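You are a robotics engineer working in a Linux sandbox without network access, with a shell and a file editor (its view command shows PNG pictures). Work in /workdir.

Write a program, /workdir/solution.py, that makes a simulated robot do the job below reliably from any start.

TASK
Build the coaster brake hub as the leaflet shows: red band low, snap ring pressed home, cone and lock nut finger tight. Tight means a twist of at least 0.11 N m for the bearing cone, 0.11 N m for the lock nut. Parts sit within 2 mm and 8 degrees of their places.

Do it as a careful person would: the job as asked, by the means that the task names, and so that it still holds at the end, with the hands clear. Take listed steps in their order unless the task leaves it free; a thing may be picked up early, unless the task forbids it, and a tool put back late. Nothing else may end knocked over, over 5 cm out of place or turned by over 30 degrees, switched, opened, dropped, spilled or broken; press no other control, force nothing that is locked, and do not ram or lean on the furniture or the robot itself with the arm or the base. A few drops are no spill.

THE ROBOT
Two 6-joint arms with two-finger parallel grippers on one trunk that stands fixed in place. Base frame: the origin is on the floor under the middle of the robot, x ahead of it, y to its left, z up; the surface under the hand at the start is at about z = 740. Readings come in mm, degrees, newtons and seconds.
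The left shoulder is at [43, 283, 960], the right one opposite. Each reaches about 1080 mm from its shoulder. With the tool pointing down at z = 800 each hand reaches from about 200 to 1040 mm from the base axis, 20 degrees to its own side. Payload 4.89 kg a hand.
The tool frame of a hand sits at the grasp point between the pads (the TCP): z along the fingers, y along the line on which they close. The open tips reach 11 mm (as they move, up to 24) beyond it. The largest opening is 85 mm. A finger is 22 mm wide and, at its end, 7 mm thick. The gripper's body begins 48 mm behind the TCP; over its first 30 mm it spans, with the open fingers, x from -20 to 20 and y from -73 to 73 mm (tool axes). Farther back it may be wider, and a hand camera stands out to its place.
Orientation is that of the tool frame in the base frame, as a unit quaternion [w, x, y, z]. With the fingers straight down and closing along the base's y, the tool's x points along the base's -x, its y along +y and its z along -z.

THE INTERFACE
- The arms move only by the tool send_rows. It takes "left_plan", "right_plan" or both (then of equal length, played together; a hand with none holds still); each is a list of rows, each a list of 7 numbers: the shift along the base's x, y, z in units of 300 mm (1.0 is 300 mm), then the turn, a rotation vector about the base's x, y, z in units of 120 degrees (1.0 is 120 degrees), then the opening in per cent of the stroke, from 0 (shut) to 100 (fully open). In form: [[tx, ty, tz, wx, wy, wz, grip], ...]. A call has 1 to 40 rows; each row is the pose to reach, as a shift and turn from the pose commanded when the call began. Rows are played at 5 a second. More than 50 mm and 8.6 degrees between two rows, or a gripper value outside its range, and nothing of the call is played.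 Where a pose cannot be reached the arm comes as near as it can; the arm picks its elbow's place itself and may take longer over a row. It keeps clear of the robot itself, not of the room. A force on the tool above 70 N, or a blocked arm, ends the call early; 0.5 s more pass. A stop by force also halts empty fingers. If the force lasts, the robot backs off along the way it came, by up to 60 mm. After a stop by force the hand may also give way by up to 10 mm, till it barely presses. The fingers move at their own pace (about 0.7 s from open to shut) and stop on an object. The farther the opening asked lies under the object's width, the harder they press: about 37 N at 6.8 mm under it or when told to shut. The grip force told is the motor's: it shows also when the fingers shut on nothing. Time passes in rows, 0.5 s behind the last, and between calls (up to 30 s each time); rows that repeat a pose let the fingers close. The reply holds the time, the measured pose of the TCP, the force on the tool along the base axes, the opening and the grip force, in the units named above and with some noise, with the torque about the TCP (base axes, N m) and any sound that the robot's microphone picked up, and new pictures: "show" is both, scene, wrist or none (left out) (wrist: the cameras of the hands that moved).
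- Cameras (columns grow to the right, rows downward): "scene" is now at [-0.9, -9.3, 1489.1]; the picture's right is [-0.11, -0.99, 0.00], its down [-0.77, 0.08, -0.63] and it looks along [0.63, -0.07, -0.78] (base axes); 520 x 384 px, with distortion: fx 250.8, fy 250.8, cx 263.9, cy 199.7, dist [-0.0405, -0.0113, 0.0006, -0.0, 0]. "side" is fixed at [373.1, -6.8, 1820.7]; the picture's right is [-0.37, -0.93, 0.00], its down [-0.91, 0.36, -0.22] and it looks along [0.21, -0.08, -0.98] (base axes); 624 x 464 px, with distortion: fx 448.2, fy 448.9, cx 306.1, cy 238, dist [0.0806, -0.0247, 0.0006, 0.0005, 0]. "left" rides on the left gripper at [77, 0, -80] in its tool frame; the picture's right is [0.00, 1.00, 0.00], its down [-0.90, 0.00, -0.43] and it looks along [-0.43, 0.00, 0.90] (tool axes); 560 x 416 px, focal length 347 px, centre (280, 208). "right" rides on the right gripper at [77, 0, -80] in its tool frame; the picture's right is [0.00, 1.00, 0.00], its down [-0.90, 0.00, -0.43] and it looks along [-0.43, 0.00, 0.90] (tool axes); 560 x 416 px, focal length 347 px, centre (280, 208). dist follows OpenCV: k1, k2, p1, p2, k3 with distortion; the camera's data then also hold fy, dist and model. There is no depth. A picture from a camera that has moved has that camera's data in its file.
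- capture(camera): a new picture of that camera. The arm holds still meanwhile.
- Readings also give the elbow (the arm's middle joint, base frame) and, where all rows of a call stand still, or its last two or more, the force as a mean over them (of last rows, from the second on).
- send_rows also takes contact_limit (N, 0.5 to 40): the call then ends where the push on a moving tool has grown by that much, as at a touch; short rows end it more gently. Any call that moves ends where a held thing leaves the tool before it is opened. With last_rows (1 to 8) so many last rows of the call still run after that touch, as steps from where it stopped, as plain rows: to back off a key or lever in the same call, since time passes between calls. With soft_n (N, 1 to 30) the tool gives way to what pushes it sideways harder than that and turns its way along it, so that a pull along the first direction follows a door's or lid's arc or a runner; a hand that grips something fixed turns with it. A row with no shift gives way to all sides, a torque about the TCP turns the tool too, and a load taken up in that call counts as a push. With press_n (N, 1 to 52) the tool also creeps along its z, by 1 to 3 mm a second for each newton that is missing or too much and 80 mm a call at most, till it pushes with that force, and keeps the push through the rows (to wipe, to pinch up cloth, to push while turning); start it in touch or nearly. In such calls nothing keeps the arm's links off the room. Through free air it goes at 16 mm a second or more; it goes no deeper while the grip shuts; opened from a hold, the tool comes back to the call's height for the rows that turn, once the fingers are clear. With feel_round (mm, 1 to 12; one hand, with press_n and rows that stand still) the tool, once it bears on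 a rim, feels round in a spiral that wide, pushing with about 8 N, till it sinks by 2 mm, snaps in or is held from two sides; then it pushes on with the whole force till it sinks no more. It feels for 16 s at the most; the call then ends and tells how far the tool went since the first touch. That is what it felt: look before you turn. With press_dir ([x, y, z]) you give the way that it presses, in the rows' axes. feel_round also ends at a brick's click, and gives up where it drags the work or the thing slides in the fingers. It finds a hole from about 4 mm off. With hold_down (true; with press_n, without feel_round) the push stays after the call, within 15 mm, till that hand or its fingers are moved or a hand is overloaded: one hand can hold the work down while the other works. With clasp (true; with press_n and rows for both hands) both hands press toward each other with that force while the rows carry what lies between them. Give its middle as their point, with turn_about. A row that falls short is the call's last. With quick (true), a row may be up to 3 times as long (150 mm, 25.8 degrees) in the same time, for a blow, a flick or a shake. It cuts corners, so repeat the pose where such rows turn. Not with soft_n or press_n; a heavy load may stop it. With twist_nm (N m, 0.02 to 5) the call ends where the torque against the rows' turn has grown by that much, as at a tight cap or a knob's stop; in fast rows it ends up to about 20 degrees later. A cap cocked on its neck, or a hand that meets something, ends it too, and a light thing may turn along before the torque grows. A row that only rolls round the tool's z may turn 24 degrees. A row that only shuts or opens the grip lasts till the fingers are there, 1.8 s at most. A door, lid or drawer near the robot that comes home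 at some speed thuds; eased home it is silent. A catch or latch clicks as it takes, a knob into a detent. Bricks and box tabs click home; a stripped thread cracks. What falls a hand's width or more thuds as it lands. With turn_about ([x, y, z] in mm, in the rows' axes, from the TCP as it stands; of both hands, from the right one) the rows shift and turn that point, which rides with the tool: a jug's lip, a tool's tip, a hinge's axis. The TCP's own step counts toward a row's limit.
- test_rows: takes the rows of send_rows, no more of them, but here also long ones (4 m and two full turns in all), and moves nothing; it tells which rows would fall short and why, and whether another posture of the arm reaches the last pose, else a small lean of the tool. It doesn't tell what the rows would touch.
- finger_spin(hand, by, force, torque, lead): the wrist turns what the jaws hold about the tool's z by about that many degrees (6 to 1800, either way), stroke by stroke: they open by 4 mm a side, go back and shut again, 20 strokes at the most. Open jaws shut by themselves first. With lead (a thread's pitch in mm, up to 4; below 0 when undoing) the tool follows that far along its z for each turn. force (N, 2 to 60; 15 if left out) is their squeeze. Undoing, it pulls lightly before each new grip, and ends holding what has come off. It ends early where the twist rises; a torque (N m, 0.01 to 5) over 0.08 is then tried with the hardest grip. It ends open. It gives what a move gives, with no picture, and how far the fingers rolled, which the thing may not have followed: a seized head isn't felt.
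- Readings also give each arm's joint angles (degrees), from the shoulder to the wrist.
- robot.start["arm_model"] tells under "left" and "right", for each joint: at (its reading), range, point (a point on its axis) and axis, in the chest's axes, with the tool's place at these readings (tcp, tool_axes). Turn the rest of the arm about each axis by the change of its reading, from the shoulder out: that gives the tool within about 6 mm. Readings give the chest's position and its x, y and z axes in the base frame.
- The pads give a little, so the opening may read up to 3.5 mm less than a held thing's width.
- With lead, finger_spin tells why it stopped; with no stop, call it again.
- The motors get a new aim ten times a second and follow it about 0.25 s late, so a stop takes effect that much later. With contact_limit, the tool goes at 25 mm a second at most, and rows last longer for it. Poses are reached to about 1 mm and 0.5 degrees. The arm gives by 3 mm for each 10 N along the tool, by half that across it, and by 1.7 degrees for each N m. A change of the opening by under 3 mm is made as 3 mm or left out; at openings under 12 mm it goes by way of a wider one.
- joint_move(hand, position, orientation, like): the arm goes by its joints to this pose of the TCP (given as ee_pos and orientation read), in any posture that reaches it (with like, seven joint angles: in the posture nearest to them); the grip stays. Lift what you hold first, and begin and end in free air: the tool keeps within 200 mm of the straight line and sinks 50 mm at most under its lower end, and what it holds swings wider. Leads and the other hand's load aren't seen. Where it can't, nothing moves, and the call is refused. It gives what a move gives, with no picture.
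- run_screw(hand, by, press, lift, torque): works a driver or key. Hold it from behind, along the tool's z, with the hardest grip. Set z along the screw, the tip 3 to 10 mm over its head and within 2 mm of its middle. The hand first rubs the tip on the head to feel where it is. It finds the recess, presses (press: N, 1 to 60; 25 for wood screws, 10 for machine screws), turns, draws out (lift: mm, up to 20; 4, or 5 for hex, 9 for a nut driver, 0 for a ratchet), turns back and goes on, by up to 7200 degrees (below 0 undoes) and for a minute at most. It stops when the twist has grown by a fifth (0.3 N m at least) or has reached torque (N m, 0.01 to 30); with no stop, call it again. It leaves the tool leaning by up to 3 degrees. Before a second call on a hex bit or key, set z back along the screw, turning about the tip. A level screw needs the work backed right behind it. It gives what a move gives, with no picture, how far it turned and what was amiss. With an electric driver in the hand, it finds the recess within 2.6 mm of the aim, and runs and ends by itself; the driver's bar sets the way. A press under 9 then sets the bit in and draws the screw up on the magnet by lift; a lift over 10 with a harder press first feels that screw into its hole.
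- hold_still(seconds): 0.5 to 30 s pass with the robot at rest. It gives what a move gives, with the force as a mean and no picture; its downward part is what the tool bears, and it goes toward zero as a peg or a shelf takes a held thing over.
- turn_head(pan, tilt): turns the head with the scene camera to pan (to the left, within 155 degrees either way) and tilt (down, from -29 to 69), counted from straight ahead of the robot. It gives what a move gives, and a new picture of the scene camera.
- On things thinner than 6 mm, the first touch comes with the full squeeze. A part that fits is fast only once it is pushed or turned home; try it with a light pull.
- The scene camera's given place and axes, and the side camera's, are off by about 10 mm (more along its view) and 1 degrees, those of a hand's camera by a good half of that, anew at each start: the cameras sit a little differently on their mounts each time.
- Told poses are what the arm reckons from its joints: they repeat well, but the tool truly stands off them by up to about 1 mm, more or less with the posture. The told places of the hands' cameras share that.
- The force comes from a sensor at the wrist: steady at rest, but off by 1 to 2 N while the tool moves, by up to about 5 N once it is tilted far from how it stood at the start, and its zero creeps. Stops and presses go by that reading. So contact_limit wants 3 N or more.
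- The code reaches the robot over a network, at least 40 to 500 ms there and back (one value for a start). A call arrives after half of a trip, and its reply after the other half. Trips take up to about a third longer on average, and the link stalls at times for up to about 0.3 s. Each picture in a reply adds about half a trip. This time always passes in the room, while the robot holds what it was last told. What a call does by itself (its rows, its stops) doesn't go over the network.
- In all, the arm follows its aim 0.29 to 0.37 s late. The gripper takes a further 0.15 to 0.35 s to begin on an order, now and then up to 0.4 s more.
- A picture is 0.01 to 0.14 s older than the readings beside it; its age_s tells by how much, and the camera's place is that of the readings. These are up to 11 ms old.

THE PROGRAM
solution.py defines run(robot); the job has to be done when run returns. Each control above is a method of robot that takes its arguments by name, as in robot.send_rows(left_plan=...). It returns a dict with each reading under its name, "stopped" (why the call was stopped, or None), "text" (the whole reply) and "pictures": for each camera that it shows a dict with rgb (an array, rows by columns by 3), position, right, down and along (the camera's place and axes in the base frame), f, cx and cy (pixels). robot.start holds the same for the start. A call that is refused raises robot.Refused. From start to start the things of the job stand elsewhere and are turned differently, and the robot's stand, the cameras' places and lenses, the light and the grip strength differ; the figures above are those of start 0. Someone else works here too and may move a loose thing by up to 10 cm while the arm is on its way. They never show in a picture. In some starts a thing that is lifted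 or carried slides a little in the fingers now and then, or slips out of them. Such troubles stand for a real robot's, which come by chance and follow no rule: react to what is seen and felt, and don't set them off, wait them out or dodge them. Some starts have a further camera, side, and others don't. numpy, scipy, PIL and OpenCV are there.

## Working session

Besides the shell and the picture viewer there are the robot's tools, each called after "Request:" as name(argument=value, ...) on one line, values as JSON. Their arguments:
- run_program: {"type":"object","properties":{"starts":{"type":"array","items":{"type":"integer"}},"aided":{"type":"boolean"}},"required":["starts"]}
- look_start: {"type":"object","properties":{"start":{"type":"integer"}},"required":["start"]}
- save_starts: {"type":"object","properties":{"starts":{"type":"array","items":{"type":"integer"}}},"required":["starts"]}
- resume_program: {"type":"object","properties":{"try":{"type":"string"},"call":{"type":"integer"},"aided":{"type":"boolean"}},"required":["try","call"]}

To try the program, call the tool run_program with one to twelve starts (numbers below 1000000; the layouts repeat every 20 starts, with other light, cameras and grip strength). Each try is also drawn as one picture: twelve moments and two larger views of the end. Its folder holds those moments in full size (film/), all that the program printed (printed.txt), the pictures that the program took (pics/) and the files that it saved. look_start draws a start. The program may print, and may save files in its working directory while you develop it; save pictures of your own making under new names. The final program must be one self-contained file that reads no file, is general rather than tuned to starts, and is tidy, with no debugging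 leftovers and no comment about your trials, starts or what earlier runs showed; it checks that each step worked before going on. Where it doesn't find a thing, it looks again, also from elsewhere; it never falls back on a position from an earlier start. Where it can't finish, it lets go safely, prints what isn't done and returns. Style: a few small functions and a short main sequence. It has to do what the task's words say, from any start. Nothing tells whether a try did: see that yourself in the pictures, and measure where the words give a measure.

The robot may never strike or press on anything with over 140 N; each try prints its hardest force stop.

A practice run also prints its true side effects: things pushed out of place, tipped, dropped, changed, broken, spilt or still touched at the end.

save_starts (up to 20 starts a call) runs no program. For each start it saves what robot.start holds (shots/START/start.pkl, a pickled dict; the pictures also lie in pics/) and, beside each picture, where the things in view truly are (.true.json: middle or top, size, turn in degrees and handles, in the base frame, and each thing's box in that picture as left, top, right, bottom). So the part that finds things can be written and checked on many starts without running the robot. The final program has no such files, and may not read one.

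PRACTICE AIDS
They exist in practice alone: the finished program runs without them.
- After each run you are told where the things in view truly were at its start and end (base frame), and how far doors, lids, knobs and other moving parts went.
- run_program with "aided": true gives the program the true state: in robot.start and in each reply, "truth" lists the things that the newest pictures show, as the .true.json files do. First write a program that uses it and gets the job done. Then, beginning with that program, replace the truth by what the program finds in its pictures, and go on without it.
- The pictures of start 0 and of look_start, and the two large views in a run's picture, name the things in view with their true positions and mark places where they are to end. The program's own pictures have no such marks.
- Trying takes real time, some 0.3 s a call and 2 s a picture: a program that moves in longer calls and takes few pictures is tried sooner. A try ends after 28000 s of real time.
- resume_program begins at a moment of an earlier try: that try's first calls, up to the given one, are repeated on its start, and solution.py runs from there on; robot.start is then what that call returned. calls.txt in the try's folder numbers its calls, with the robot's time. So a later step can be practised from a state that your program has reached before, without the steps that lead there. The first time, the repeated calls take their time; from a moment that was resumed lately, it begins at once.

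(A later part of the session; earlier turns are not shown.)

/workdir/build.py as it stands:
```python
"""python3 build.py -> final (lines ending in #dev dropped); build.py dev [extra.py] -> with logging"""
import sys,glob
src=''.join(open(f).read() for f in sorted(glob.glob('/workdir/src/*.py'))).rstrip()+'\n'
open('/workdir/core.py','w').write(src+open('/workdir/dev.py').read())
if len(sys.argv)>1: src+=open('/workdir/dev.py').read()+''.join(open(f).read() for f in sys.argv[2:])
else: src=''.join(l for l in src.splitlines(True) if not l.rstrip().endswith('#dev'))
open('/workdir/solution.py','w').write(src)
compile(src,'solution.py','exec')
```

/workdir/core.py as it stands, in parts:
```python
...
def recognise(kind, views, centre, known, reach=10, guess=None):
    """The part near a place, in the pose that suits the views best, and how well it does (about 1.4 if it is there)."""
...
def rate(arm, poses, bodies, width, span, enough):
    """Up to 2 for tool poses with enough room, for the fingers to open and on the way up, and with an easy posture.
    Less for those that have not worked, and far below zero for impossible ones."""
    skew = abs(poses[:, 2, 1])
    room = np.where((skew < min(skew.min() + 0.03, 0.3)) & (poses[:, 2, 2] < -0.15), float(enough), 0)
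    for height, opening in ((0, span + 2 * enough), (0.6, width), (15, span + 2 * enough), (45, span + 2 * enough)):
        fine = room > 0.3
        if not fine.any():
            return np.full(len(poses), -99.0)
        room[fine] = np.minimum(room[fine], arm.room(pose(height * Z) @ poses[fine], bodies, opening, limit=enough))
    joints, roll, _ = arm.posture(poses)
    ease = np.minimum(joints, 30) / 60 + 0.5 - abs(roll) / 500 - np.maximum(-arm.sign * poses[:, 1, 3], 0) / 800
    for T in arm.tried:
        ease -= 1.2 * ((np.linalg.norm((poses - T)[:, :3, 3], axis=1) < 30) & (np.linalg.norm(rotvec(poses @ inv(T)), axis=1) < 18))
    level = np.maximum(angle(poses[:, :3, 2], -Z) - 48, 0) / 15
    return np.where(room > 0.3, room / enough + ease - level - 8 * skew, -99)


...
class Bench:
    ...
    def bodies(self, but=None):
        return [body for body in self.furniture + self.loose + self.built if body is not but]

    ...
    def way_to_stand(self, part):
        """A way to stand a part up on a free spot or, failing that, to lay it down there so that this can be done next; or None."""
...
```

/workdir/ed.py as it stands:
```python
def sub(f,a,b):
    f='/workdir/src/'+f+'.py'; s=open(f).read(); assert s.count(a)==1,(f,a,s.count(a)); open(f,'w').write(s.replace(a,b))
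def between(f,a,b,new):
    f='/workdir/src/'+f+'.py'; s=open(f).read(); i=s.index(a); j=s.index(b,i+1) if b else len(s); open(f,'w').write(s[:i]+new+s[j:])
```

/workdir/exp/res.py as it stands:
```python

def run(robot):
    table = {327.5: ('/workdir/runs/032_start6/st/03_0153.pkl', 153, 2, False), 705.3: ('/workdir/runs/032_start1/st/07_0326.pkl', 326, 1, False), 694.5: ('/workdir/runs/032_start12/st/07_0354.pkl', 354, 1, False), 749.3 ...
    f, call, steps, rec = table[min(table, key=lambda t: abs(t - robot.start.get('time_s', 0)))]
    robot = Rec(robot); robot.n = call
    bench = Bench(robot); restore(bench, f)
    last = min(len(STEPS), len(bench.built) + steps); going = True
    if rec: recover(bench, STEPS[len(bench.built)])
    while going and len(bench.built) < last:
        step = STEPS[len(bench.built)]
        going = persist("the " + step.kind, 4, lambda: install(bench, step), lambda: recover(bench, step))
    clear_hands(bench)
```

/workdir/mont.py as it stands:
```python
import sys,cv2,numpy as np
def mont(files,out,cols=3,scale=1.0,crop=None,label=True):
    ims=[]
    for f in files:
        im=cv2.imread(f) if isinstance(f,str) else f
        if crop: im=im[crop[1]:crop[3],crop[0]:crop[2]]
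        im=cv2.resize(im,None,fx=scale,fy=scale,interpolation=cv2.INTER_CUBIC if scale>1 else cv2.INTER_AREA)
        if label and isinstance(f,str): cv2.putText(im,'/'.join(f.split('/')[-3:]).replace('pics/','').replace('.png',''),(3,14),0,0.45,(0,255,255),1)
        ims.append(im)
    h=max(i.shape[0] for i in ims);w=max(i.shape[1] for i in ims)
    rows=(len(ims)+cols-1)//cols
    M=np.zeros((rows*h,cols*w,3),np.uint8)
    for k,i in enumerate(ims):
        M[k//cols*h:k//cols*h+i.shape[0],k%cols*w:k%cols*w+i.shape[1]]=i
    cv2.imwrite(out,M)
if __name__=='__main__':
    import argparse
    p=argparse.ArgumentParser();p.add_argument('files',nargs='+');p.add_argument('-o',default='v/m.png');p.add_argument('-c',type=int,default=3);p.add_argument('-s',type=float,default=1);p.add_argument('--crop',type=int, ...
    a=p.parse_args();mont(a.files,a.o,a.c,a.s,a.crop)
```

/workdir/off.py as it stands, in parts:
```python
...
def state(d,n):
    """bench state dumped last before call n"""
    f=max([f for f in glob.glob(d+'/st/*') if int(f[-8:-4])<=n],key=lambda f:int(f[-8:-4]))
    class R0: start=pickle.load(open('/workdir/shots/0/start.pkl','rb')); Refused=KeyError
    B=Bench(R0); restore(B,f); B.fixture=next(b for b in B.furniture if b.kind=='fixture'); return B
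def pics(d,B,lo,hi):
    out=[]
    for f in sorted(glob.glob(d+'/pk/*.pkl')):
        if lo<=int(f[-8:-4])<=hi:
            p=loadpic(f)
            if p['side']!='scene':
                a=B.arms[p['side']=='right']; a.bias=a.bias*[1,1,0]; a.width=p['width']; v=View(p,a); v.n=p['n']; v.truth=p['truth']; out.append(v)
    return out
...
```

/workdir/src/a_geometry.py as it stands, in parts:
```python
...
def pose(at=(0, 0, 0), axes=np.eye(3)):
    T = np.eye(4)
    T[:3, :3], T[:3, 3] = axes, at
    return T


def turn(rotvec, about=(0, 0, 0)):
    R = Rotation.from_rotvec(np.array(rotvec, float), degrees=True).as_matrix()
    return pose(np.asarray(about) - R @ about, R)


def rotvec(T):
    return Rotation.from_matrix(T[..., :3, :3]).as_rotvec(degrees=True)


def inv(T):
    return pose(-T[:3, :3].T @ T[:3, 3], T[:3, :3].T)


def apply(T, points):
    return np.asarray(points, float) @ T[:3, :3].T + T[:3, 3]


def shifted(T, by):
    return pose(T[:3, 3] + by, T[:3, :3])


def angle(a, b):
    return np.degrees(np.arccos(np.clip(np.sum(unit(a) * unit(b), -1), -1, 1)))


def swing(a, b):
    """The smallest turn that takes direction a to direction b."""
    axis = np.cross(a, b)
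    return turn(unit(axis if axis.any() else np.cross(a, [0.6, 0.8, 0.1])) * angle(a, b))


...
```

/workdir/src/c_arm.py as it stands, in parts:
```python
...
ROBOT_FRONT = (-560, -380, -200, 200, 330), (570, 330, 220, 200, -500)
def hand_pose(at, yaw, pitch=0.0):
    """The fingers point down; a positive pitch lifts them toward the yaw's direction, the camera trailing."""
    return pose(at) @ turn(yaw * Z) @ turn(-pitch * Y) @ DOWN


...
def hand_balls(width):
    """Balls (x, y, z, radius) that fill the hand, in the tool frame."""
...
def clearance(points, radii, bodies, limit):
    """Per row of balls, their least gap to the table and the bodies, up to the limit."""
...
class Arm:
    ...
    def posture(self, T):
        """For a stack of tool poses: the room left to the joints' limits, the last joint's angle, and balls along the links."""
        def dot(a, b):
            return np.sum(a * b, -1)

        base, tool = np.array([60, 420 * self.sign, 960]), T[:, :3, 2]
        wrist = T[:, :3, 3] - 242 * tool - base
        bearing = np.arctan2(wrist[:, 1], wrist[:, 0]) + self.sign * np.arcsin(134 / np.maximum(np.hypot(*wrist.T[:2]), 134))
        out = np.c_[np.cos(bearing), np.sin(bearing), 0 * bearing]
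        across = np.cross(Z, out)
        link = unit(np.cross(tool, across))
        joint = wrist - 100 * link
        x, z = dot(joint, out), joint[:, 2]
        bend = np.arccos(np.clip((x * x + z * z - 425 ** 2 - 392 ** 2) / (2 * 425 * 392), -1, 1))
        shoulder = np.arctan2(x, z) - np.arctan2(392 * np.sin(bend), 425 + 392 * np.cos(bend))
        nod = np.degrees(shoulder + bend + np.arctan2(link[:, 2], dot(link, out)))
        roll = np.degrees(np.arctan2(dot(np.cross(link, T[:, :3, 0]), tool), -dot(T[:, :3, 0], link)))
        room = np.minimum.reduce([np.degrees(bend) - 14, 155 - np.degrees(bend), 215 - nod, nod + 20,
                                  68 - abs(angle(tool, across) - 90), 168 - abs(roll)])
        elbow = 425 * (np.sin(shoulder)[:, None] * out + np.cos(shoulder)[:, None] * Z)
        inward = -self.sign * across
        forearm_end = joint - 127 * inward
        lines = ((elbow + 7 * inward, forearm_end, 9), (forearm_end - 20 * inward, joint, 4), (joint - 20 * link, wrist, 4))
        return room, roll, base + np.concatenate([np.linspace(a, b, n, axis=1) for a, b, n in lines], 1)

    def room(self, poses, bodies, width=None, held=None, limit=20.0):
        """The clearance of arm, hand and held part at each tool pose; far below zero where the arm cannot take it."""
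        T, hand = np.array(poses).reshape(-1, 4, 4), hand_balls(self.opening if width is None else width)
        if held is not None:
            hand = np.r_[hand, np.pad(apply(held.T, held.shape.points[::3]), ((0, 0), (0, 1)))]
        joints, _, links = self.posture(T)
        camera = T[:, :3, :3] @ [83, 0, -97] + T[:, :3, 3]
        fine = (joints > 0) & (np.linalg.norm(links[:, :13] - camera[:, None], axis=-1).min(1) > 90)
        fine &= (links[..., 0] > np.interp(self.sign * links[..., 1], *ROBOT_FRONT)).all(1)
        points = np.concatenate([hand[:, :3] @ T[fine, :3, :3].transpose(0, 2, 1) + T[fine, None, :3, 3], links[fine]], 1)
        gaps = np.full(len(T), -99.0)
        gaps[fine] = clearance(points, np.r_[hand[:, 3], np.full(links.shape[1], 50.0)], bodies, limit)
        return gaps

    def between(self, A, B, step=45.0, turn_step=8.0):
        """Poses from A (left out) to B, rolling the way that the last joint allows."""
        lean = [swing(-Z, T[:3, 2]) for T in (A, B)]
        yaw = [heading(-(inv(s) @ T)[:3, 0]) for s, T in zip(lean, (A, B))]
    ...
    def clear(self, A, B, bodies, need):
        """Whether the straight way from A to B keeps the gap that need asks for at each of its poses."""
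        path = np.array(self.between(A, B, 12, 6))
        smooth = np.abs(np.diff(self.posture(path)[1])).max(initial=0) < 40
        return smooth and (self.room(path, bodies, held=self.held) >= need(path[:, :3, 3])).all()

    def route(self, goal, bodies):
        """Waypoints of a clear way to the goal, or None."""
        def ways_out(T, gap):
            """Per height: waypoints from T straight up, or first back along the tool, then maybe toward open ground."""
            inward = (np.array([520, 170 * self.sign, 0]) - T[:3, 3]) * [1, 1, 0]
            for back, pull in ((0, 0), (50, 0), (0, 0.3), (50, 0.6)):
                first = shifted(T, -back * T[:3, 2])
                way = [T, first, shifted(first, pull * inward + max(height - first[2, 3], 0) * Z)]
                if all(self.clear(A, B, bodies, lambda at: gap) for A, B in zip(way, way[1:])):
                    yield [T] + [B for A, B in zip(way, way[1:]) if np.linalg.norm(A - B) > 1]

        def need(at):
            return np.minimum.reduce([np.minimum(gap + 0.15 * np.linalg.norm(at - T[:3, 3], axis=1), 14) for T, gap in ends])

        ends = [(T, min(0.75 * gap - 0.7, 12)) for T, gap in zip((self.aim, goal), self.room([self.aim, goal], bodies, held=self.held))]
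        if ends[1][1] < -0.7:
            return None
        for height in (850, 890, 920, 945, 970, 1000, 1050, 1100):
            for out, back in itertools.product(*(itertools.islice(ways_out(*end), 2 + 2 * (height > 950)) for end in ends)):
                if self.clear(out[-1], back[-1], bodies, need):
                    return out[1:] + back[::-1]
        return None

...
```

```bash
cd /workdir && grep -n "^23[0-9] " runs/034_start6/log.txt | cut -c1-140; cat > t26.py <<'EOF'
from off import *
d='runs/034_start6'; B=state(d,236); part=[p for p in B.loose if p.kind=='brake shoe'][0]
V=pics(d,B,231,235); part.T=recognise(part.kind,V,part.middle,B.bodies(part),guess=part.T)[0].T
w=B.way_to_stand(part); a=w.arm; G=shifted(w.start@inv(w.held),40*Z); print(a.side,G,a.posture(G[None])[:2],a.aim)
a.aim=hand_pose((380,-560,1100),0); a.opening=41
print(a.room([G],B.bodies()), a.route(G,B.bodies()) is not None)
for h in (850,950,1050):
    P=np.array(a.between(shifted(G,(h-G[2,3])*Z),a.aim,12,6)); print(h,a.room(P,B.bodies()).round(),a.posture(P)[1].round(),a.posture(P)[0].round())
P=np.array(a.between(G,shifted(G,250*Z),12,6)); print(a.room(P,B.bodies()).round(),a.posture(P)[1].round())
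EOF
python3 t26.py
```

```text
77:231 112 492.6 send_rows {'right_plan': 20} [380.5, -559.9, 1099.7] 40.5 [0.2, -0.6, 0.6] [0.07, 0.04, -0.03] 
78:232 114 496.8 send_rows {'left_plan': 17} [748.3, 52.4, 866.4] 47.5 [-0.2, 0.9, -0.1] [-0.11, -0.03, 0.08] 
79:233 114 None capture {'camera': 'left'} None None None None taken
80:234 115 499.2 send_rows {'left_plan': 7} [681.5, 52.5, 875.8] 47.5 [0.2, -0.4, -0.7] [0.07, 0.0, 0.04] 
81:235 115 None capture {'camera': 'left'} None None None None taken
82:236 123 508.2 send_rows {'left_plan': 19} [379.1, 560.1, 1100.3] 47.5 [-0.1, 0.0, 0.0] [0.0, -0.02, 0.02] 
83:237 124 509.6 send_rows {'right_plan': 3} [380.6, -559.8, 1099.8] 40.5 [0.6, -0.5, 0.9] [0.07, 0.1, -0.03] 
84:238 124 511.2 send_rows {'left_plan': 3} [379.1, 560.1, 1100.4] 47.5 [0.1, 0.0, -0.2] [0.0, 0.0, 0.02] 
85:239 125 512.5 send_rows {'right_plan': 3} [380.6, -559.8, 1099.8] 40.5 [0.7, -0.5, 0.9] [0.07, 0.11, -0.03] 
right [[  0.81  -0.08  -0.58 715.15]
 [  0.07  -0.97   0.22  46.62]
 [ -0.58  -0.22  -0.78 811.69]
 [  0.     0.     0.     1.  ]] (array([0.53]), array([167.47])) [[ -0.91   0.     0.42 627.77]
 [  0.     1.     0.    40.35]
 [ -0.42   0.    -0.91 868.15]
 [  0.     0.     0.     1.  ]]
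[20.] False
850 [20. 20. 20. 20. 20. 20. 20. 20. 20. 20. 20. 20. 20. 20. 20. 20. 20. 20. 20. 20. 20. 20. 20. 20. 20. 20. 20. 20. 20. 20. 20. 20. 20. 20. 20. 20. 20. 20. 20.
 20. 20. 20. 20. 20. 20. 20. 20. 20. 20. 20. 20. 20. 20. 20. 20. 20. 20. 20. 20. 20. 20. 20.] [165. 162. 159. 157. 154. 151. 149. 146. 143. 141. 138. 136. 133. 130. 128. 125. 123. 120. 118. 116. 113. 111. 109. 106. 104. 102.  99.  97.  95.  93.  91.
  89.  87.  85.  83.  81.  79.  77.  75.  73.  72.  70.  68.  67.  65.  64.  62.  61.  59.  58.  57.  56.  55.  54.  52.  51.  51.  50.  49.  48.  47.  46.] [ 3.  6.  9. 11. 14. 17. 19. 22. 25. 27. 30. 32. 35. 38. 40. 43. 45. 48. 50. 52. 55. 57. 57. 58. 58. 59. 59. 60. 60. 59. 58. 57. 56. 54. 53. 52. 51. 50. 49.
 49. 48. 47. 46. 46. 45. 44. 44. 43. 43. 42. 42. 41. 41. 41. 41. 41. 40. 40. 40. 40. 40. 40.]
950 [-99. -99.  20.  20.  20.  20.  20.  20.  20.  20.  20.  20.  20.  20.  20.  20.  20.  20.  20.  20.  20.  20.  20.  20.  20.  20.  20.  20.  20.  20.  20.
  20.  20.  20.  20.  20.  20.  20.  20.  20.  20.  20.  20.  20.  20.  20.  20.  20.  20.  20.  20.  20.  20.  20.  20.  20.  20.  20.  20.  20.] [165. 162. 159. 156. 153. 151. 148. 145. 143. 140. 137. 135. 132. 129. 127. 124. 122. 119. 117. 114. 112. 109. 107. 104. 102. 100.  97.  95.  93.  91.  89.
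  87.  84.  82.  80.  78.  77.  75.  73.  71.  69.  68.  66.  64.  63.  61.  60.  59.  57.  56.  55.  54.  53.  52.  51.  50.  49.  48.  47.  46.] [-14.  -5.   6.  12.  15.  17.  20.  23.  25.  28.  31.  33.  36.  39.  41.  44.  46.  49.  51.  54.  56.  57.  58.  58.  59.  59.  60.  60.  61.  61.  62.
  61.  59.  58.  57.  56.  55.  53.  52.  51.  50.  50.  49.  48.  47.  46.  46.  45.  44.  44.  43.  43.  42.  42.  42.  41.  41.  41.  41.  40.]
1050 [-99. -99. -99. -99. -99.  20.  20.  20.  20.  20.  20.  20.  20.  20.  20.  20.  20.  20.  20.  20.  20.  20.  20.  20.  20.  20.  20.  20.  20.  20.  20.
  20.  20.  20.  20.  20.  20.  20.  20.  20.  20.  20.  20.  20.  20.  20.  20.  20.  20.  20.  20.  20.  20.  20.  20.  20.  20.  20.] [165. 162. 159. 156. 153. 150. 147. 144. 142. 139. 136. 133. 131. 128. 125. 123. 120. 117. 115. 112. 110. 107. 105. 102. 100.  98.  95.  93.  91.  89.  86.
  84.  82.  80.  78.  76.  74.  72.  70.  69.  67.  65.  64.  62.  61.  59.  58.  57.  55.  54.  53.  52.  51.  50.  49.  48.  47.  46.] [-14. -14. -14. -14. -12.   4.  11.  17.  22.  26.  30.  33.  37.  40.  42.  45.  48.  50.  53.  55.  57.  57.  58.  59.  59.  60.  60.  61.  61.  62.  62.
  63.  63.  62.  60.  59.  58.  56.  55.  54.  53.  52.  51.  50.  49.  48.  47.  46.  46.  45.  44.  43.  43.  42.  42.  41.  41.  40.]
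[ 20.  20. -99. -99. -99. -99. -99. -99. -99. -99. -99. -99. -99. -99. -99. -99. -99. -99. -99. -99. -99.] [167. 167. 167. 167. 167. 167. 167. 167. 167. 167. 167. 167. 167. 167. 167. 167. 167. 167. 167. 167. 167.]
```

```bash
cd /workdir && cat > e4.py <<'EOF'
from ed import *
sub('f_plan','''    joints, roll, _ = arm.posture(poses)
    ease = np.minimum(joints, 30) / 60 + 0.5 - abs(roll) / 500 - np.maximum(-arm.sign * poses[:, 1, 3], 0) / 800
''','''    joints, roll, _ = arm.posture(poses)
    joints = np.minimum(joints, arm.posture(pose(70 * Z) @ poses)[0])
    ease = np.interp(joints, (-10, 10, 30), (-1.5, 0.67, 1)) - abs(roll) / 500 - np.maximum(-arm.sign * poses[:, 1, 3], 0) / 800
''')
EOF
python3 e4.py; python3 res.py 032_start6:153:2 032_start1:326:1 032_start12:354:1 032_start19:344:1 032_start13:176:1
```

```text
032_start6 call 153 327.5 03_0153.pkl
032_start1 call 326 705.3 07_0326.pkl
032_start12 call 354 694.5 07_0354.pkl
032_start19 call 344 749.3 06_0344.pkl
032_start13 call 176 375.8 04_0176.pkl
```

Request:
resume_program(try="032_start12", call=354, aided=true)

```text
start 12: the program ran to its end; ended at 777 s after 41 calls; force stops 0; side effects: none; picture: runs/036_start12/film.png
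truly, at the start (base frame, mm): large dust cover middle [642.0, 144.0, 764.0], turned -85.0 degrees; large ball ring middle [635.0, 234.0, 765.0], turned -85.0 degrees; clutch spring middle [523.0, -84.0, 747.0], turned 65.0 degrees; brake shoe middle [589.0, -148.0, 753.0], turned 157.0 degrees; brake shoe middle [503.0, -173.0, 753.0], turned -149.0 degrees; clutch cone middle [501.0, -127.0, 752.0], turned 164.0 degrees; hub shell middle [706.0, -238.0, 787.0], turned 78.0 degrees; large ball ring middle [805.0, 243.0, 765.0], turned -85.0 degrees; driver middle [717.0, -10.0, 760.0], turned 157.0 degrees; small dust cover middle [717.0, 326.0, 763.0], turned -85.0 degrees; hub sprocket middle [737.0, 152.0, 765.0], turned -85.0 degrees; small ball ring middle [724.0, 241.0, 764.0], turned -85.0 degrees; snap ring middle [628.0, 319.0, 764.0], turned -85.0 degrees; bearing cone middle [597.0, -239.0, 757.0], turned -56.0 degrees; lock nut middle [575.0, -340.0, 762.0], turned -90.0 degrees; hub parts board middle [662.0, -275.0, 754.0], turned -90.0 degrees
truly, at the end (base frame, mm): large dust cover middle [600.0, -60.0, 776.0], turned -135.0 degrees; large ball ring middle [601.0, -60.0, 781.0], turned -166.0 degrees; clutch spring middle [601.0, -61.0, 803.0], turned 140.0 degrees; brake shoe middle [591.0, -60.0, 798.0], turned 88.0 degrees; brake shoe middle [609.0, -61.0, 798.0], turned -91.0 degrees; clutch cone middle [600.0, -61.0, 819.0], turned 179.0 degrees; hub shell middle [601.0, -59.0, 813.0], turned 94.0 degrees; large ball ring middle [601.0, -59.0, 847.0], turned -104.0 degrees; driver middle [717.0, -10.0, 760.0], turned 157.0 degrees; small dust cover middle [717.0, 326.0, 763.0], turned -85.0 degrees; hub sprocket middle [737.0, 152.0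, 765.0], turned -85.0 degrees; small ball ring middle [724.0, 241.0, 764.0], turned -85.0 degrees; snap ring middle [628.0, 319.0, 764.0], turned -85.0 degrees; bearing cone middle [597.0, -239.0, 757.0], turned -56.0 degrees; lock nut middle [575.0, -340.0, 762.0], turned -90.0 degrees
```

Request:
resume_program(try="032_start19", call=344, aided=true)

```text
start 19: the program ran to its end; ended at 901 s after 69 calls; force stops 0; side effects: none; picture: runs/037_start19/film.png
truly, at the start (base frame, mm): large dust cover middle [511.0, 100.0, 764.0], turned -87.0 degrees; large ball ring middle [507.0, 190.0, 765.0], turned -87.0 degrees; clutch spring middle [801.0, -9.0, 747.0], turned 136.0 degrees; brake shoe middle [541.0, -415.0, 765.0], turned -88.0 degrees; brake shoe middle [549.0, -163.0, 747.0], turned 179.0 degrees; clutch cone middle [698.0, -56.0, 752.0], turned 148.0 degrees; hub shell middle [339.0, -322.0, 769.0], turned -78.0 degrees; large ball ring middle [677.0, 193.0, 765.0], turned -87.0 degrees; driver middle [829.0, -85.0, 760.0], turned -21.0 degrees; small dust cover middle [593.0, 279.0, 763.0], turned -87.0 degrees; hub sprocket middle [606.0, 104.0, 765.0], turned -87.0 degrees; small ball ring middle [597.0, 194.0, 764.0], turned -87.0 degrees; snap ring middle [503.0, 275.0, 764.0], turned -87.0 degrees; bearing cone middle [727.0, -182.0, 745.0], turned 100.0 degrees; lock nut middle [500.0, -444.0, 762.0], turned -75.0 degrees; hub parts board middle [568.0, -359.0, 754.0], turned -75.0 degrees
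truly, at the end (base frame, mm): large dust cover middle [600.0, -110.0, 776.0], turned -60.0 degrees; large ball ring middle [601.0, -110.0, 781.0], turned -45.0 degrees; clutch spring middle [600.0, -111.0, 803.0], turned 149.0 degrees; brake shoe middle [609.0, -110.0, 798.0], turned -89.0 degrees; brake shoe middle [591.0, -110.0, 798.0], turned 91.0 degrees; clutch cone middle [600.0, -110.0, 819.0], turned 148.0 degrees; hub shell middle [601.0, -110.0, 813.0], turned -2.0 degrees; large ball ring middle [677.0, 193.0, 765.0], turned -87.0 degrees; driver middle [829.0, -85.0, 760.0], turned -21.0 degrees; small dust cover middle [593.0, 279.0, 763.0], turned -87.0 degrees; hub sprocket middle [606.0, 104.0, 765.0], turned -87.0 degrees; small ball ring middle [597.0, 194.0, 764.0], turned -87.0 degrees; snap ring middle [503.0, 275.0, 764.0], turned -87.0 degrees; bearing cone middle [727.0, -182.0, 745.0], turned 100.0 degrees; lock nut middle [501.0, -444.0, 762.0], turned -75.0 degrees; hub parts board middle [568.0, -359.0, 754.0], turned -75.0 degrees
```

Request:
resume_program(try="032_start13", call=176, aided=true)

```text
start 13: the program crashed; ended at 454 s after 35 calls; force stops 0; side effects: none; picture: runs/038_start13/film.png
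truly, at the start (base frame, mm): large dust cover middle [570.0, 109.0, 764.0], turned -80.0 degrees; large ball ring middle [555.0, 198.0, 765.0], turned -80.0 degrees; clutch spring middle [432.0, 95.0, 747.0], turned 43.0 degrees; brake shoe middle [536.0, -104.0, 759.0], turned -10.0 degrees; brake shoe middle [478.0, -361.0, 747.0], turned -78.0 degrees; clutch cone middle [748.0, -127.0, 752.0], turned -164.0 degrees; hub shell middle [636.0, -347.0, 787.0], turned -38.0 degrees; large ball ring middle [723.0, 221.0, 765.0], turned -80.0 degrees; driver middle [440.0, -233.0, 760.0], turned -60.0 degrees; small dust cover middle [629.0, 297.0, 763.0], turned -80.0 degrees; hub sprocket middle [663.0, 125.0, 765.0], turned -80.0 degrees; small ball ring middle [643.0, 213.0, 764.0], turned -80.0 degrees; snap ring middle [540.0, 281.0, 764.0], turned -80.0 degrees; bearing cone middle [779.0, -328.0, 745.0], turned 172.0 degrees; lock nut middle [540.0, -387.0, 762.0], turned -88.0 degrees; hub parts board middle [625.0, -319.0, 754.0], turned -88.0 degrees
truly, at the end (base frame, mm): large dust cover middle [550.0, -60.0, 776.0], turned -121.0 degrees; large ball ring middle [550.0, -60.0, 781.0], turned -75.0 degrees; clutch spring middle [551.0, -61.0, 803.0], turned 44.0 degrees; brake shoe middle [541.0, -60.0, 798.0], turned 90.0 degrees; brake shoe middle [669.0, -44.0, 747.0], turned 90.0 degrees; clutch cone middle [748.0, -127.0, 752.0], turned -164.0 degrees; hub shell middle [636.0, -347.0, 787.0], turned -38.0 degrees; large ball ring middle [723.0, 221.0, 765.0], turned -80.0 degrees; driver middle [440.0, -233.0, 760.0], turned -60.0 degrees; small dust cover middle [629.0, 297.0, 763.0], turned -80.0 degrees; hub sprocket middle [663.0,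 125.0, 765.0], turned -80.0 degrees; small ball ring middle [643.0, 213.0, 764.0], turned -80.0 degrees; snap ring middle [540.0, 281.0, 764.0], turned -80.0 degrees; bearing cone middle [779.0, -328.0, 745.0], turned 172.0 degrees; lock nut middle [540.0, -387.0, 762.0], turned -88.0 degrees; leaflet middle [911.0, 67.0, 873.0], turned -89.0 degrees
Trouble with the brake shoe: the right arm finds no place to look from.
Trouble with the brake shoe: the right arm finds no clear way.
Trouble with the brake shoe: the right arm finds no clear way.
Trouble with the brake shoe: the right arm finds no clear way.
Traceback (most recent call last):
  File "solution.py", line 1763, in run
    clear_hands(bench)
    ~~~~~~~~~~~^^^^^^^
  File "solution.py", line 1672, in clear_hands
    bench.park()
    ~~~~~~~~~~^^
  File "solution.py", line 1109, in park
    arm.travel(home, self.bodies())
    ~~~~~~~~~~^^^^^^^^^^^^^^^^^^^^^
  File "solution.py", line 478, in travel
    raise Failed("the %s arm finds no clear way" % self.side)
<run_path>.Failed: the right arm finds no clear way
```

```bash
cd /workdir && for r in 036_start12 037_start19 038_start13; do echo == $r; grep -v '  seat \|wiggle\|settle' runs/$r/notes.txt | cut -c1-190; done; tail -16 runs/038_start13/log.txt | cut -c1-150
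```

```text
== 036_start12
[354] STEP 7 large ball ring t=695
[359]   inspect 1.23 [744.35 151.82 770.  ] [-0.18 -0.6   3.74] tilt 0.0 yaw -1 ['1.09/0', '1.06/22', '0.94/22', '0.66/32']
[359]   plan left pitch 0 width 40 held [-7.5   0.   24.95] yaws -16 -30 tilts 0 0 [600.66 -60.54 846.5 ]
[362]   hover [0.43 0.59] [ 0.6  -0.64  0.  ]
[364]    sink  -0.1 [0.2 0.2 0. ]
[365]    sink  -0.0 [0.4 0.2 0.1]
[366]   grip 39.9 [ 0.45  0.3  -0.25] [0.38 0.1  0.12]
[369]   in hand 0.66 (slid 0.68) [ 0.65 -0.   -0.02] [-0.   -0.16  0.01] width 39.9  [(array([-0.68,  0.37, -0.62]), 0)]
[371]    sink  -0.3 [ 0.7  0.4 -0.2]
[376]    sink the force on the tool changed  2.1 [0.4 0.1 0.6]
[384]    sink  -0.2 [-0.1 -0.2  0.3]
[386]    sink  the force on the tool changed 3.0 [0.2 0.4 1.5]
[386]    top 0.5
== 037_start19
[344] STEP 6 hub shell t=750
[344]   pinch right 1.7046310100884754 6
[347]    sink  0.2 [-0.2  0.  -1.9]
[350]   pinched 31.6 [-1.66 -0.35 -1.17]
[356]   inspect 1.37 [ 339.89 -323.76  768.92] [-0.35 -0.81  0.  ] tilt 90.0 yaw -168 ['1.21/90', '1.15/89', '0.89/89', '0.82/89']
[356]   plan left pitch -90 width 43 held [-27.5    0.    17.12] yaws 12 30 tilts 0 77 [402.82 -71.06 745.25]
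[360]   hover [1.   0.67] [-0.04  0.75  0.  ]
[362]    sink  -0.2 [-0.2 -0.1  1. ]
[363]    sink  0.4 [-0.4 -0.1  0.8]
[364]   grip 43.5 [ 0.04 -0.26  0.16] [-0.16 -0.1   0.79]
[367]   in hand 0.49 (slid 0.54) [ 0.27 -0.18  0.53] [ 0.   -0.11  0.02] width 43.5  [(array([-0.13,  1.46,  0.67]), 13)]
[369]    sink the force on the tool changed  1.0 [ 0.6  1.  -1.5]
[378]   inspect 1.36 [410.61 -69.56 775.  ] [ 7.79  1.51 -5.25] tilt 0.0 yaw -0 ['1.32/179', '0.81/14', '0.80/13', '0.79/14']
[378]   plan right pitch 0 width 47 held [ 0.    0.   82.97] yaws 30 15 tilts 0 0 [ 601.14 -111.19  778.5 ]
[381]   hover [1.   0.73] [ 0.09 -0.03  0.  ]
[383]    sink  0.2 [-0.2  0.5 -1.1]
[384]    sink  -0.1 [0.3 0.5 0.3]
[385]   grip 46.7 [ 0.79 -0.17 -0.27] [0.13 0.51 0.37]
[388]   in hand 0.59 (slid 0.58) [ 0.48 -0.07 -0.01] [-0.03  0.16  0.  ] width 46.7  [(array([-0.78,  1.2 ,  0.41]), 0)]
[394]    sink  0.1 [ 0.6  0.1 -2.4]
[399]    sink  1.1 [ 0.7  0.3 -1.6]
[408]   seated 0.79 [0.79 0.71 0.71] [ 0.69 -0.46 -0.3 ] [-0.03 -0.04  0.31] [([601.0, -110.0, 813.0], -2.0, 0, [778.0, 848.0])]
[408]     through 0.17 [0.84 0.87]
== 038_start13
[176] STEP 4 brake shoe t=376
[180]   inspect 1.44 [ 478.66 -362.4   747.88] [ 0.39 -0.56  0.23] tilt 90.4 yaw -74 ['1.44/90', '1.43/89', '1.27/88', '1.12/89']
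[180]   plan right pitch 42 width 26 held [ 10.04 -13.    32.63] yaws -78 -90 tilts 36 62 [656.   -26.47 756.39]
[183]   hover [1.   0.87] [-0.03 -0.05  0.  ]
[185]    sink  -0.7 [-1.4 -0.9  1.2]
[186]    sink  0.5 [-1.4 -0.7  1.1]
[187]   grip 26.1 [ 0.36 -0.02  0.26] [-1.65 -0.81  1.27]
[190]   in hand 0.50 (slid 0.71) [0.51 0.11 1.35] [-0.   -6.81  0.01] width 26.1 SLID [(array([-0.55,  0.73,  0.44]), 90)]
[192]    sink : the force on the tool change 2.1 [2.6 3.  0.3]
[195] TROUBLE the right arm finds no place to look from
[199] TROUBLE the right arm finds no clear way
[203] TROUBLE the right arm finds no clear way
[207] TROUBLE the right arm finds no clear way
196 47 427.0 send_rows {'left_plan': 3} [379.9, 560.6, 1099.9] 23.5 [0.0, 0.5, -0.3] [-0.06, 0.02, -0.01] 
197 48 428.4 send_rows {'right_plan': 3} [669.1, -62.6, 798.8] 33.9 [2.4, 2.3, 0.1] [-0.14, 0.16, 0.32] 
198 49 430.1 send_rows {'right_plan': 3} [669.1, -62.6, 798.8] 40.0 [2.6, 2.7, -0.1] [-0.14, 0.19, 0.35] 
199 50 432.7 send_rows {'right_plan': 9} [669.3, -62.8, 843.7] 40.0 [2.1, 2.9, -0.9] [-0.04, 0.17, 0.28] 
200 51 434.2 send_rows {'left_plan': 3} [379.9, 560.6, 1099.9] 23.5 [0.2, 0.6, -0.2] [-0.07, 0.05, -0.01] 
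201 51 435.5 send_rows {'right_plan': 3} [669.3, -62.8, 843.6] 40.0 [2.1, 2.7, -0.5] [-0.09, 0.18, 0.28] 
202 52 437.3 send_rows {'right_plan': 3} [669.3, -62.8, 843.6] 46.1 [2.2, 3.1, -0.7] [-0.09, 0.18, 0.29] 
203 53 439.8 send_rows {'right_plan': 9} [669.3, -62.9, 889.2] 46.1 [2.5, 2.5, -0.1] [-0.12, 0.19, 0.34] 
204 54 441.4 send_rows {'left_plan': 3} [379.9, 560.6, 1099.9] 23.5 [0.2, 0.6, 0.0] [-0.06, 0.05, -0.01] 
205 55 442.7 send_rows {'right_plan': 3} [669.3, -62.9, 889.1] 46.1 [2.6, 2.4, -0.1] [-0.13, 0.2, 0.36] 
206 56 444.5 send_rows {'right_plan': 3} [669.3, -62.9, 889.1] 51.9 [2.1, 2.3, -0.1] [-0.11, 0.17, 0.3] 
207 58 447.1 send_rows {'right_plan': 9} [669.0, -63.1, 933.6] 51.9 [2.6, 2.4, -0.6] [-0.05, 0.19, 0.36] 
208 59 448.6 send_rows {'left_plan': 3} [379.9, 560.6, 1099.9] 23.5 [0.3, 0.7, -0.3] [-0.09, 0.06, -0.01] 
209 59 449.9 send_rows {'right_plan': 3} [669.0, -63.1, 933.5] 51.9 [2.6, 2.4, -0.3] [-0.07, 0.19, 0.36] 
210 60 451.5 send_rows {'right_plan': 3} [669.0, -63.1, 933.5] 58.0 [2.4, 2.2, -0.2] [-0.08, 0.18, 0.34] 
211 62 454.1 send_rows {'right_plan': 9} [669.2, -63.0, 978.8] 58.0 [2.2, 2.8, -0.6] [-0.08, 0.16, 0.29] 
```

```bash
cd /workdir && cat > t26.py <<'EOF'
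from off import *
d='runs/038_start13'; B=state(d,190); a=B.arms[1]; a.opening=34
B.loose=[p for p in B.loose if p.kind!='brake shoe']
for z in (758,798,843,889,933,980):
  for yaw in (-90,):
   for p in (62,68,-62,-68):
    T=hand_pose((669,-62.6,z),yaw,p); j,r,L=a.posture(T[None]); print(z,p,a.room([T],B.bodies()),j,r,(L[0,:,0]-np.interp(-L[0,:,1],*ROBOT_FRONT)).min())
EOF
python3 t26.py; grep -n "^19[0-5] " runs/038_start13/log.txt | cut -c1-250; tail -5 runs/038_start13/calls.txt | cut -c1-200
```

```text
758 62 [-27.75] [20.89] [-145.08] 186.49279337733913
758 68 [-40.62] [16.56] [-151.44] 192.21677829583254
758 -62 [-2.02] [6.01] [-91.95] 770.0677014783544
758 -68 [-4.21] [0.] [-89.75] 816.3084719619837
798 62 [10.45] [20.89] [-145.08] 179.88127650450153
798 68 [-0.62] [16.56] [-151.44] 186.85804192094398
798 -62 [20.] [6.01] [-91.95] 770.0677014783544
798 -68 [20.] [0.] [-89.75] 816.3084719619837
843 62 [20.] [20.89] [-145.08] 179.78690412723125
843 68 [20.] [16.56] [-151.44] 180.88939313621654
843 -62 [20.] [6.01] [-91.95] 770.0677014783544
843 -68 [20.] [0.] [-89.75] 816.3084719619837
889 62 [20.] [20.89] [-145.08] 197.71154119897443
889 68 [20.] [16.56] [-151.44] 175.4794905647116
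889 -62 [20.] [6.01] [-91.95] 770.0677014783544
889 -68 [20.] [0.] [-89.75] 816.3084719619837
933 62 [20.] [20.89] [-145.08] 199.98537285910373
933 68 [20.] [16.56] [-151.44] 171.66895653101685
933 -62 [20.] [6.01] [-91.95] 770.0677014783544
933 -68 [20.] [0.] [-89.75] 800.8467159551178
980 62 [20.] [19.37] [-145.08] 197.4191609039737
980 68 [20.] [11.45] [-151.44] 170.19227915201125
980 -62 [20.] [6.01] [-91.95] 763.199211790895
980 -68 [20.] [0.] [-89.75] 772.7075190034043
14:190 36 None capture {'camera': 'right'} None None None None taken
15:191 39 416.7 send_rows {'right_plan': 5} [669.0, -62.8, 764.8] 26.1 [2.6, 2.8, -0.5] [-0.15, 0.2, 0.37] 
16:192 41 419.3 send_rows {'right_plan': 10, 'contact_limit': 4} [668.9, -62.4, 758.8] 26.1 [2.6, 3.0, 0.3] [-0.16, 0.17, 0.34] stopped in row 10 (right hand): the force on the tool changed by as much as was asked; the commanded pose now lies on the 
17:193 42 420.9 send_rows {'right_plan': 3} [668.9, -62.4, 758.8] 33.9 [1.9, 3.1, 0.1] [-0.17, 0.15, 0.27] 
18:194 43 422.6 send_rows {'right_plan': 5} [669.4, -62.4, 773.5] 33.9 [2.4, 2.6, -0.5] [-0.06, 0.18, 0.33] 
19:195 44 424.2 send_rows {'right_plan': 4} [669.0, -62.7, 798.9] 33.9 [2.3, 2.4, -0.2] [-0.1, 0.17, 0.32] 
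207 447.1 s send_rows
208 448.6 s send_rows
209 449.9 s send_rows
210 451.5 s send_rows
211 454.1 s send_rows
```

```bash
cd /workdir && cat > e5.py <<'EOF'
from ed import *
between('c_arm','        room = np.minimum.reduce([np.degrees(bend)','    def between(','''        elbow = 425 * (np.sin(shoulder)[:, None] * out + np.cos(shoulder)[:, None] * Z)
        inward = -self.sign * across
        forearm_end = joint - 127 * inward
        lines = ((elbow + 7 * inward, forearm_end, 9), (forearm_end - 20 * inward, joint, 4), (joint - 20 * link, wrist, 4))
        links = base + np.concatenate([np.linspace(a, b, n, axis=1) for a, b, n in lines], 1)
        camera = np.linalg.norm(links[:, :13] - (T[:, :3, :3] @ [83, 0, -97] + T[:, :3, 3])[:, None], axis=-1).min(1)
        ahead = (links[..., 0] - np.interp(self.sign * links[..., 1], *ROBOT_FRONT)).min(1)
        return np.minimum.reduce([np.degrees(bend) - 14, 155 - np.degrees(bend), 215 - nod, nod + 20, 68 - abs(angle(tool, across) - 90),
                                  168 - abs(roll), (camera - 90) / 2, ahead / 2]), roll, links

    def room(self, poses, bodies, width=None, held=None, limit=20.0):
        """The clearance of arm, hand and held part at each tool pose; far below zero where the arm cannot take it."""
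        T, hand = np.array(poses).reshape(-1, 4, 4), hand_balls(self.opening if width is None else width)
        if held is not None:
            hand = np.r_[hand, np.pad(apply(held.T, held.shape.points[::3]), ((0, 0), (0, 1)))]
        leeway, _, links = self.posture(T)
        fine = leeway > min(self.posture(self.aim[None])[0][0] - 2, 0)
        points = np.concatenate([hand[:, :3] @ T[fine, :3, :3].transpose(0, 2, 1) + T[fine, None, :3, 3], links[fine]], 1)
        gaps = np.full(len(T), -99.0)
        gaps[fine] = clearance(points, np.r_[hand[:, 3], np.full(links.shape[1], 50.0)], bodies, limit)
        return gaps

''')
sub('c_arm',"the room left to the joints' limits, the last joint's angle, and balls along the links.","the leeway to the arm's limits, the last joint's angle, and points along the links.")
between('c_arm','''            """Per height: waypoints''','        def need(at):','''            """Waypoints from T up to the height: straight, or first back along the tool, toward open ground, or righting the tool."""
            inward = (np.array([520, 170 * self.sign, 0]) - T[:3, 3]) * [1, 1, 0]
            for back, pull, righted in ((0, 0, 0), (50, 0, 0), (0, 0.3, 0), (50, 0.6, 0), (50, 0.3, 1)):
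                first = shifted(T, -back * T[:3, 2])
                top = turn(righted * rotvec(swing(T[:3, 2], -Z)), first[:3, 3]) @ first
                way = [T, first, shifted(top, pull * inward + max(height - first[2, 3], 0) * Z)]
                if all(self.clear(A, B, bodies, lambda at: gap) for A, B in zip(way, way[1:])):
                    yield [T] + [B for A, B in zip(way, way[1:]) if np.linalg.norm(A - B) > 1]

''')
sub('c_arm','2 + 2 * (height > 950)','2 + 3 * (height > 990)')
between('f_plan','    joints, roll, _ = arm.posture(poses)','    for T in arm.tried','''    leeway, roll, _ = arm.posture(poses)
    leeway = np.minimum(leeway, arm.posture(pose(70 * Z) @ poses)[0])
    ease = np.interp(leeway, (-10, 10, 30), (-1.5, 0.67, 1)) - abs(roll) / 500 - np.maximum(-arm.sign * poses[:, 1, 3], 0) / 800
''')
EOF
python3 e5.py; python3 build.py dev; python3 - <<'EOF'
from off import *
d='runs/038_start13'; B=state(d,190); a=B.arms[1]; a.opening=34
B.loose=[p for p in B.loose if p.kind!='brake shoe']
a.aim=hand_pose((669,-62.6,798),-90,-69); t=time.time(); print(a.route(hand_pose((380,-560,1100),0),B.bodies()) is not None,time.time()-t)
for yaw in range(-120,121,30): print(yaw,[a.posture(hand_pose((600,-60,800),yaw,p)[None])[0].round(0)[0] for p in (-52,-28,0,28,52)])
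EOF
(python3 t14.py 20 21 22 23 24 25 26 27 28 29 > /tmp/a.txt 2>&1 & python3 t14.py 30 31 32 33 34 35 36 37 38 39 > /tmp/b.txt 2>&1; wait); cat /tmp/a.txt /tmp/b.txt
```

```text
True 0.0317082405090332
-120 [np.float64(11.0), np.float64(30.0), np.float64(26.0), np.float64(18.0), np.float64(7.0)]
-90 [np.float64(16.0), np.float64(41.0), np.float64(56.0), np.float64(44.0), np.float64(28.0)]
-60 [np.float64(22.0), np.float64(42.0), np.float64(49.0), np.float64(40.0), np.float64(17.0)]
-30 [np.float64(31.0), np.float64(35.0), np.float64(38.0), np.float64(40.0), np.float64(21.0)]
0 [np.float64(28.0), np.float64(29.0), np.float64(30.0), np.float64(30.0), np.float64(3.0)]
30 [np.float64(25.0), np.float64(28.0), np.float64(28.0), np.float64(28.0), np.float64(-6.0)]
60 [np.float64(18.0), np.float64(22.0), np.float64(30.0), np.float64(35.0), np.float64(11.0)]
90 [np.float64(-2.0), np.float64(14.0), np.float64(36.0), np.float64(41.0), np.float64(16.0)]
120 [np.float64(-2.0), np.float64(21.0), np.float64(47.0), np.float64(42.0), np.float64(22.0)]
20 r-28 r-28 r-28 r-14 r14 r-28 r0 r0 r0 l0 r0 l0 r0 r0 r0
21 l-28 l-28 r-28 r28 r14 r-28 r0 l0 <l28 tilt 65->0 tool 37/28>r0 l0 l0 l0 l0 r0 r0
22 l-28 l-28 <r-42 tilt 89->0 tool 48/42>r-28(9s) r-14 r14 r0 l0 l0 l0 l0 l0 l0 l0 r0 r0
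23 r-28 l-28 r-28 r14 r-14 r-28 r0 l0 r0 l0 r0 l0 l0 r0 r0
24 l-28 l-28 <r-42 tilt 89->0 tool 48/42>r-28(11s) r-28 r-14 <r42 tilt 89->0 tool 48/42>l-28 r0 l0 r0 l0 l0 l0 l0 r0 r0
25 l-28 l-28 r-28 r-28 r-14 r-28 r0 l0 r0 l0 l0 l0 l0 r-14 r0
Traceback (most recent call last):
  File "/workdir/t14.py", line 14, in <module>
    way=B.way_to_stand(part); g=way.goal; txt+='<%s%d tilt %d->%d tool %d/%d>'%(way.arm.side[0],way.grasp.pitch,angle(part.T[:3,2],Z),angle(g[:3,2],Z),*[angle((T@inv(way.held))[:3,2],-Z) for T in (way.start,g)])
                                ^^^^^^^^
AttributeError: 'NoneType' object has no attribute 'goal'
30 l-28 l-28 l-28(10s) l-14 <r-42 tilt 89->0 tool 48/42>l14 l-28 l0 l0 r0 l0 l0 l0 l0 r0 r0
31 r-28 r-28 r-28 r-28 l-14 r0 r0 l0 r0 l0 r0 r0 r0 r0 r0
32 l-28 l-28 r-28(10s) r-28 r14 r-28 r0 l0 r0 l0 l0 l0 l0 r0 r0
Traceback (most recent call last):
  File "/workdir/t14.py", line 14, in <module>
    way=B.way_to_stand(part); g=way.goal; txt+='<%s%d tilt %d->%d tool %d/%d>'%(way.arm.side[0],way.grasp.pitch,angle(part.T[:3,2],Z),angle(g[:3,2],Z),*[angle((T@inv(way.held))[:3,2],-Z) for T in (way.start,g)])
                                ^^^^^^^^
AttributeError: 'NoneType' object has no attribute 'goal'
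```

```bash
cd /workdir && python3 build.py dev
```

```text
(no output)
```

Request:
run_program(starts=[13,5], aided=true)

```text
start 13: the program ran to its end; ended at 5949 s after 1310 calls; force stops 0; side effects: none; picture: runs/039_start13/film.png
truly, at the start (base frame, mm): large dust cover middle [570.0, 109.0, 764.0], turned -80.0 degrees; large ball ring middle [555.0, 198.0, 765.0], turned -80.0 degrees; clutch spring middle [432.0, 95.0, 747.0], turned 43.0 degrees; brake shoe middle [536.0, -104.0, 759.0], turned -10.0 degrees; brake shoe middle [478.0, -361.0, 747.0], turned -78.0 degrees; clutch cone middle [748.0, -127.0, 752.0], turned -164.0 degrees; hub shell middle [636.0, -347.0, 787.0], turned -38.0 degrees; large ball ring middle [723.0, 221.0, 765.0], turned -80.0 degrees; driver middle [440.0, -233.0, 760.0], turned -60.0 degrees; small dust cover middle [629.0, 297.0, 763.0], turned -80.0 degrees; hub sprocket middle [663.0, 125.0, 765.0], turned -80.0 degrees; small ball ring middle [643.0, 213.0, 764.0], turned -80.0 degrees; snap ring middle [540.0, 281.0, 764.0], turned -80.0 degrees; bearing cone middle [779.0, -328.0, 745.0], turned 172.0 degrees; lock nut middle [540.0, -387.0, 762.0], turned -88.0 degrees; hub parts board middle [625.0, -319.0, 754.0], turned -88.0 degrees
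truly, at the end (base frame, mm): large dust cover middle [550.0, -60.0, 776.0], turned -105.0 degrees; large ball ring middle [550.0, -61.0, 781.0], turned -167.0 degrees; clutch spring middle [550.0, -60.0, 803.0], turned 36.0 degrees; brake shoe middle [541.0, -60.0, 798.0], turned 89.0 degrees; brake shoe middle [559.0, -60.0, 798.0], turned 90.0 degrees; clutch cone middle [550.0, -61.0, 822.0], turned -118.0 degrees; hub shell middle [550.0, -61.0, 813.0], turned -9.0 degrees; large ball ring middle [550.0, -61.0, 847.0], turned -132.0 degrees; driver middle [550.0, -61.0, 844.0], turned -43.0 degrees; small dust cover middle [550.0, -60.0, 855.0], turned -37.0 degrees; hub sprocket middle [550.0, -61.0, 858.0], turned -164.0 degrees; small ball ring middle [550.0, -61.0, 863.0], turned 76.0 degrees; snap ring middle [550.0, -61.0, 861.0], turned -137.0 degrees; bearing cone middle [550.0, -60.0, 871.0], turned -163.0 degrees; lock nut middle [540.0, -387.0, 762.0], turned -88.0 degrees
Trouble with the clutch spring: the clutch spring is no longer where it was.
Trouble with the brake shoe: the brake shoe is not between the fingers.
Trouble with the bearing cone: the bearing cone does not get tight on its seat.
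Trouble with the bearing cone: the bearing cone does not get tight on its seat.
Trouble with the bearing cone: the bearing cone does not get tight on its seat.
Trouble with the bearing cone: the bearing cone does not get tight on its seat.
Trouble with the bearing cone: the bearing cone does not get tight on its seat.
Trouble with the bearing cone: the bearing cone does not get tight on its seat.
Trouble with the bearing cone: the bearing cone does not get tight on its seat.
Not done: bearing cone, lock nut.

start 5: the program ran to its end; ended at 1522 s after 633 calls; force stops 0; side effects: none; picture: runs/039_start5/film.png
truly, at the start (base frame, mm): large dust cover middle [584.0, 175.0, 764.0], turned -73.0 degrees; large ball ring middle [558.0, 261.0, 765.0], turned -73.0 degrees; clutch spring middle [470.0, -129.0, 747.0], turned 146.0 degrees; brake shoe middle [579.0, -187.0, 765.0], turned 149.0 degrees; brake shoe middle [510.0, -225.0, 765.0], turned 111.0 degrees; clutch cone middle [778.0, -273.0, 752.0], turned 30.0 degrees; hub shell middle [625.0, -86.0, 775.0], turned -85.0 degrees; large ball ring middle [722.0, 306.0, 765.0], turned -73.0 degrees; driver middle [677.0, -375.0, 760.0], turned 143.0 degrees; small dust cover middle [619.0, 369.0, 763.0], turned -73.0 degrees; hub sprocket middle [675.0, 203.0, 765.0], turned -73.0 degrees; small ball ring middle [644.0, 287.0, 764.0], turned -73.0 degrees; snap ring middle [533.0, 342.0, 764.0], turned -73.0 degrees; bearing cone middle [331.0, -207.0, 745.0], turned 41.0 degrees; lock nut middle [525.0, -290.0, 762.0], turned -90.0 degrees; ring board middle [638.0, 283.0, 753.0], turned -73.0 degrees
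truly, at the end (base frame, mm): large dust cover middle [550.0, -10.0, 776.0], turned -106.0 degrees; large ball ring middle [551.0, -10.0, 781.0], turned -121.0 degrees; clutch spring middle [551.0, -10.0, 803.0], turned 161.0 degrees; brake shoe middle [559.0, -10.0, 798.0], turned -90.0 degrees; brake shoe middle [541.0, -10.0, 798.0], turned 89.0 degrees; clutch cone middle [550.0, -10.0, 819.0], turned 75.0 degrees; hub shell middle [551.0, -10.0, 813.0], turned -66.0 degrees; large ball ring middle [551.0, -10.0, 847.0], turned -94.0 degrees; driver middle [551.0, -10.0, 844.0], turned -172.0 degrees; small dust cover middle [551.0, -9.0, 855.0], turned -117.0 degrees; hub sprocket middle [550.0, -9.0, 858.0], turned -52.0 degrees; small ball ring middle [550.0, -10.0, 863.0], turned -104.0 degrees; snap ring middle [551.0, -10.0, 861.0], turned -73.0 degrees; bearing cone middle [550.0, -10.0, 872.0], turned 61.0 degrees; lock nut middle [550.0, -10.0, 882.0], turned -60.0 degrees
Trouble with the bearing cone: the bearing cone is no longer where it was.
The hub is built.
```

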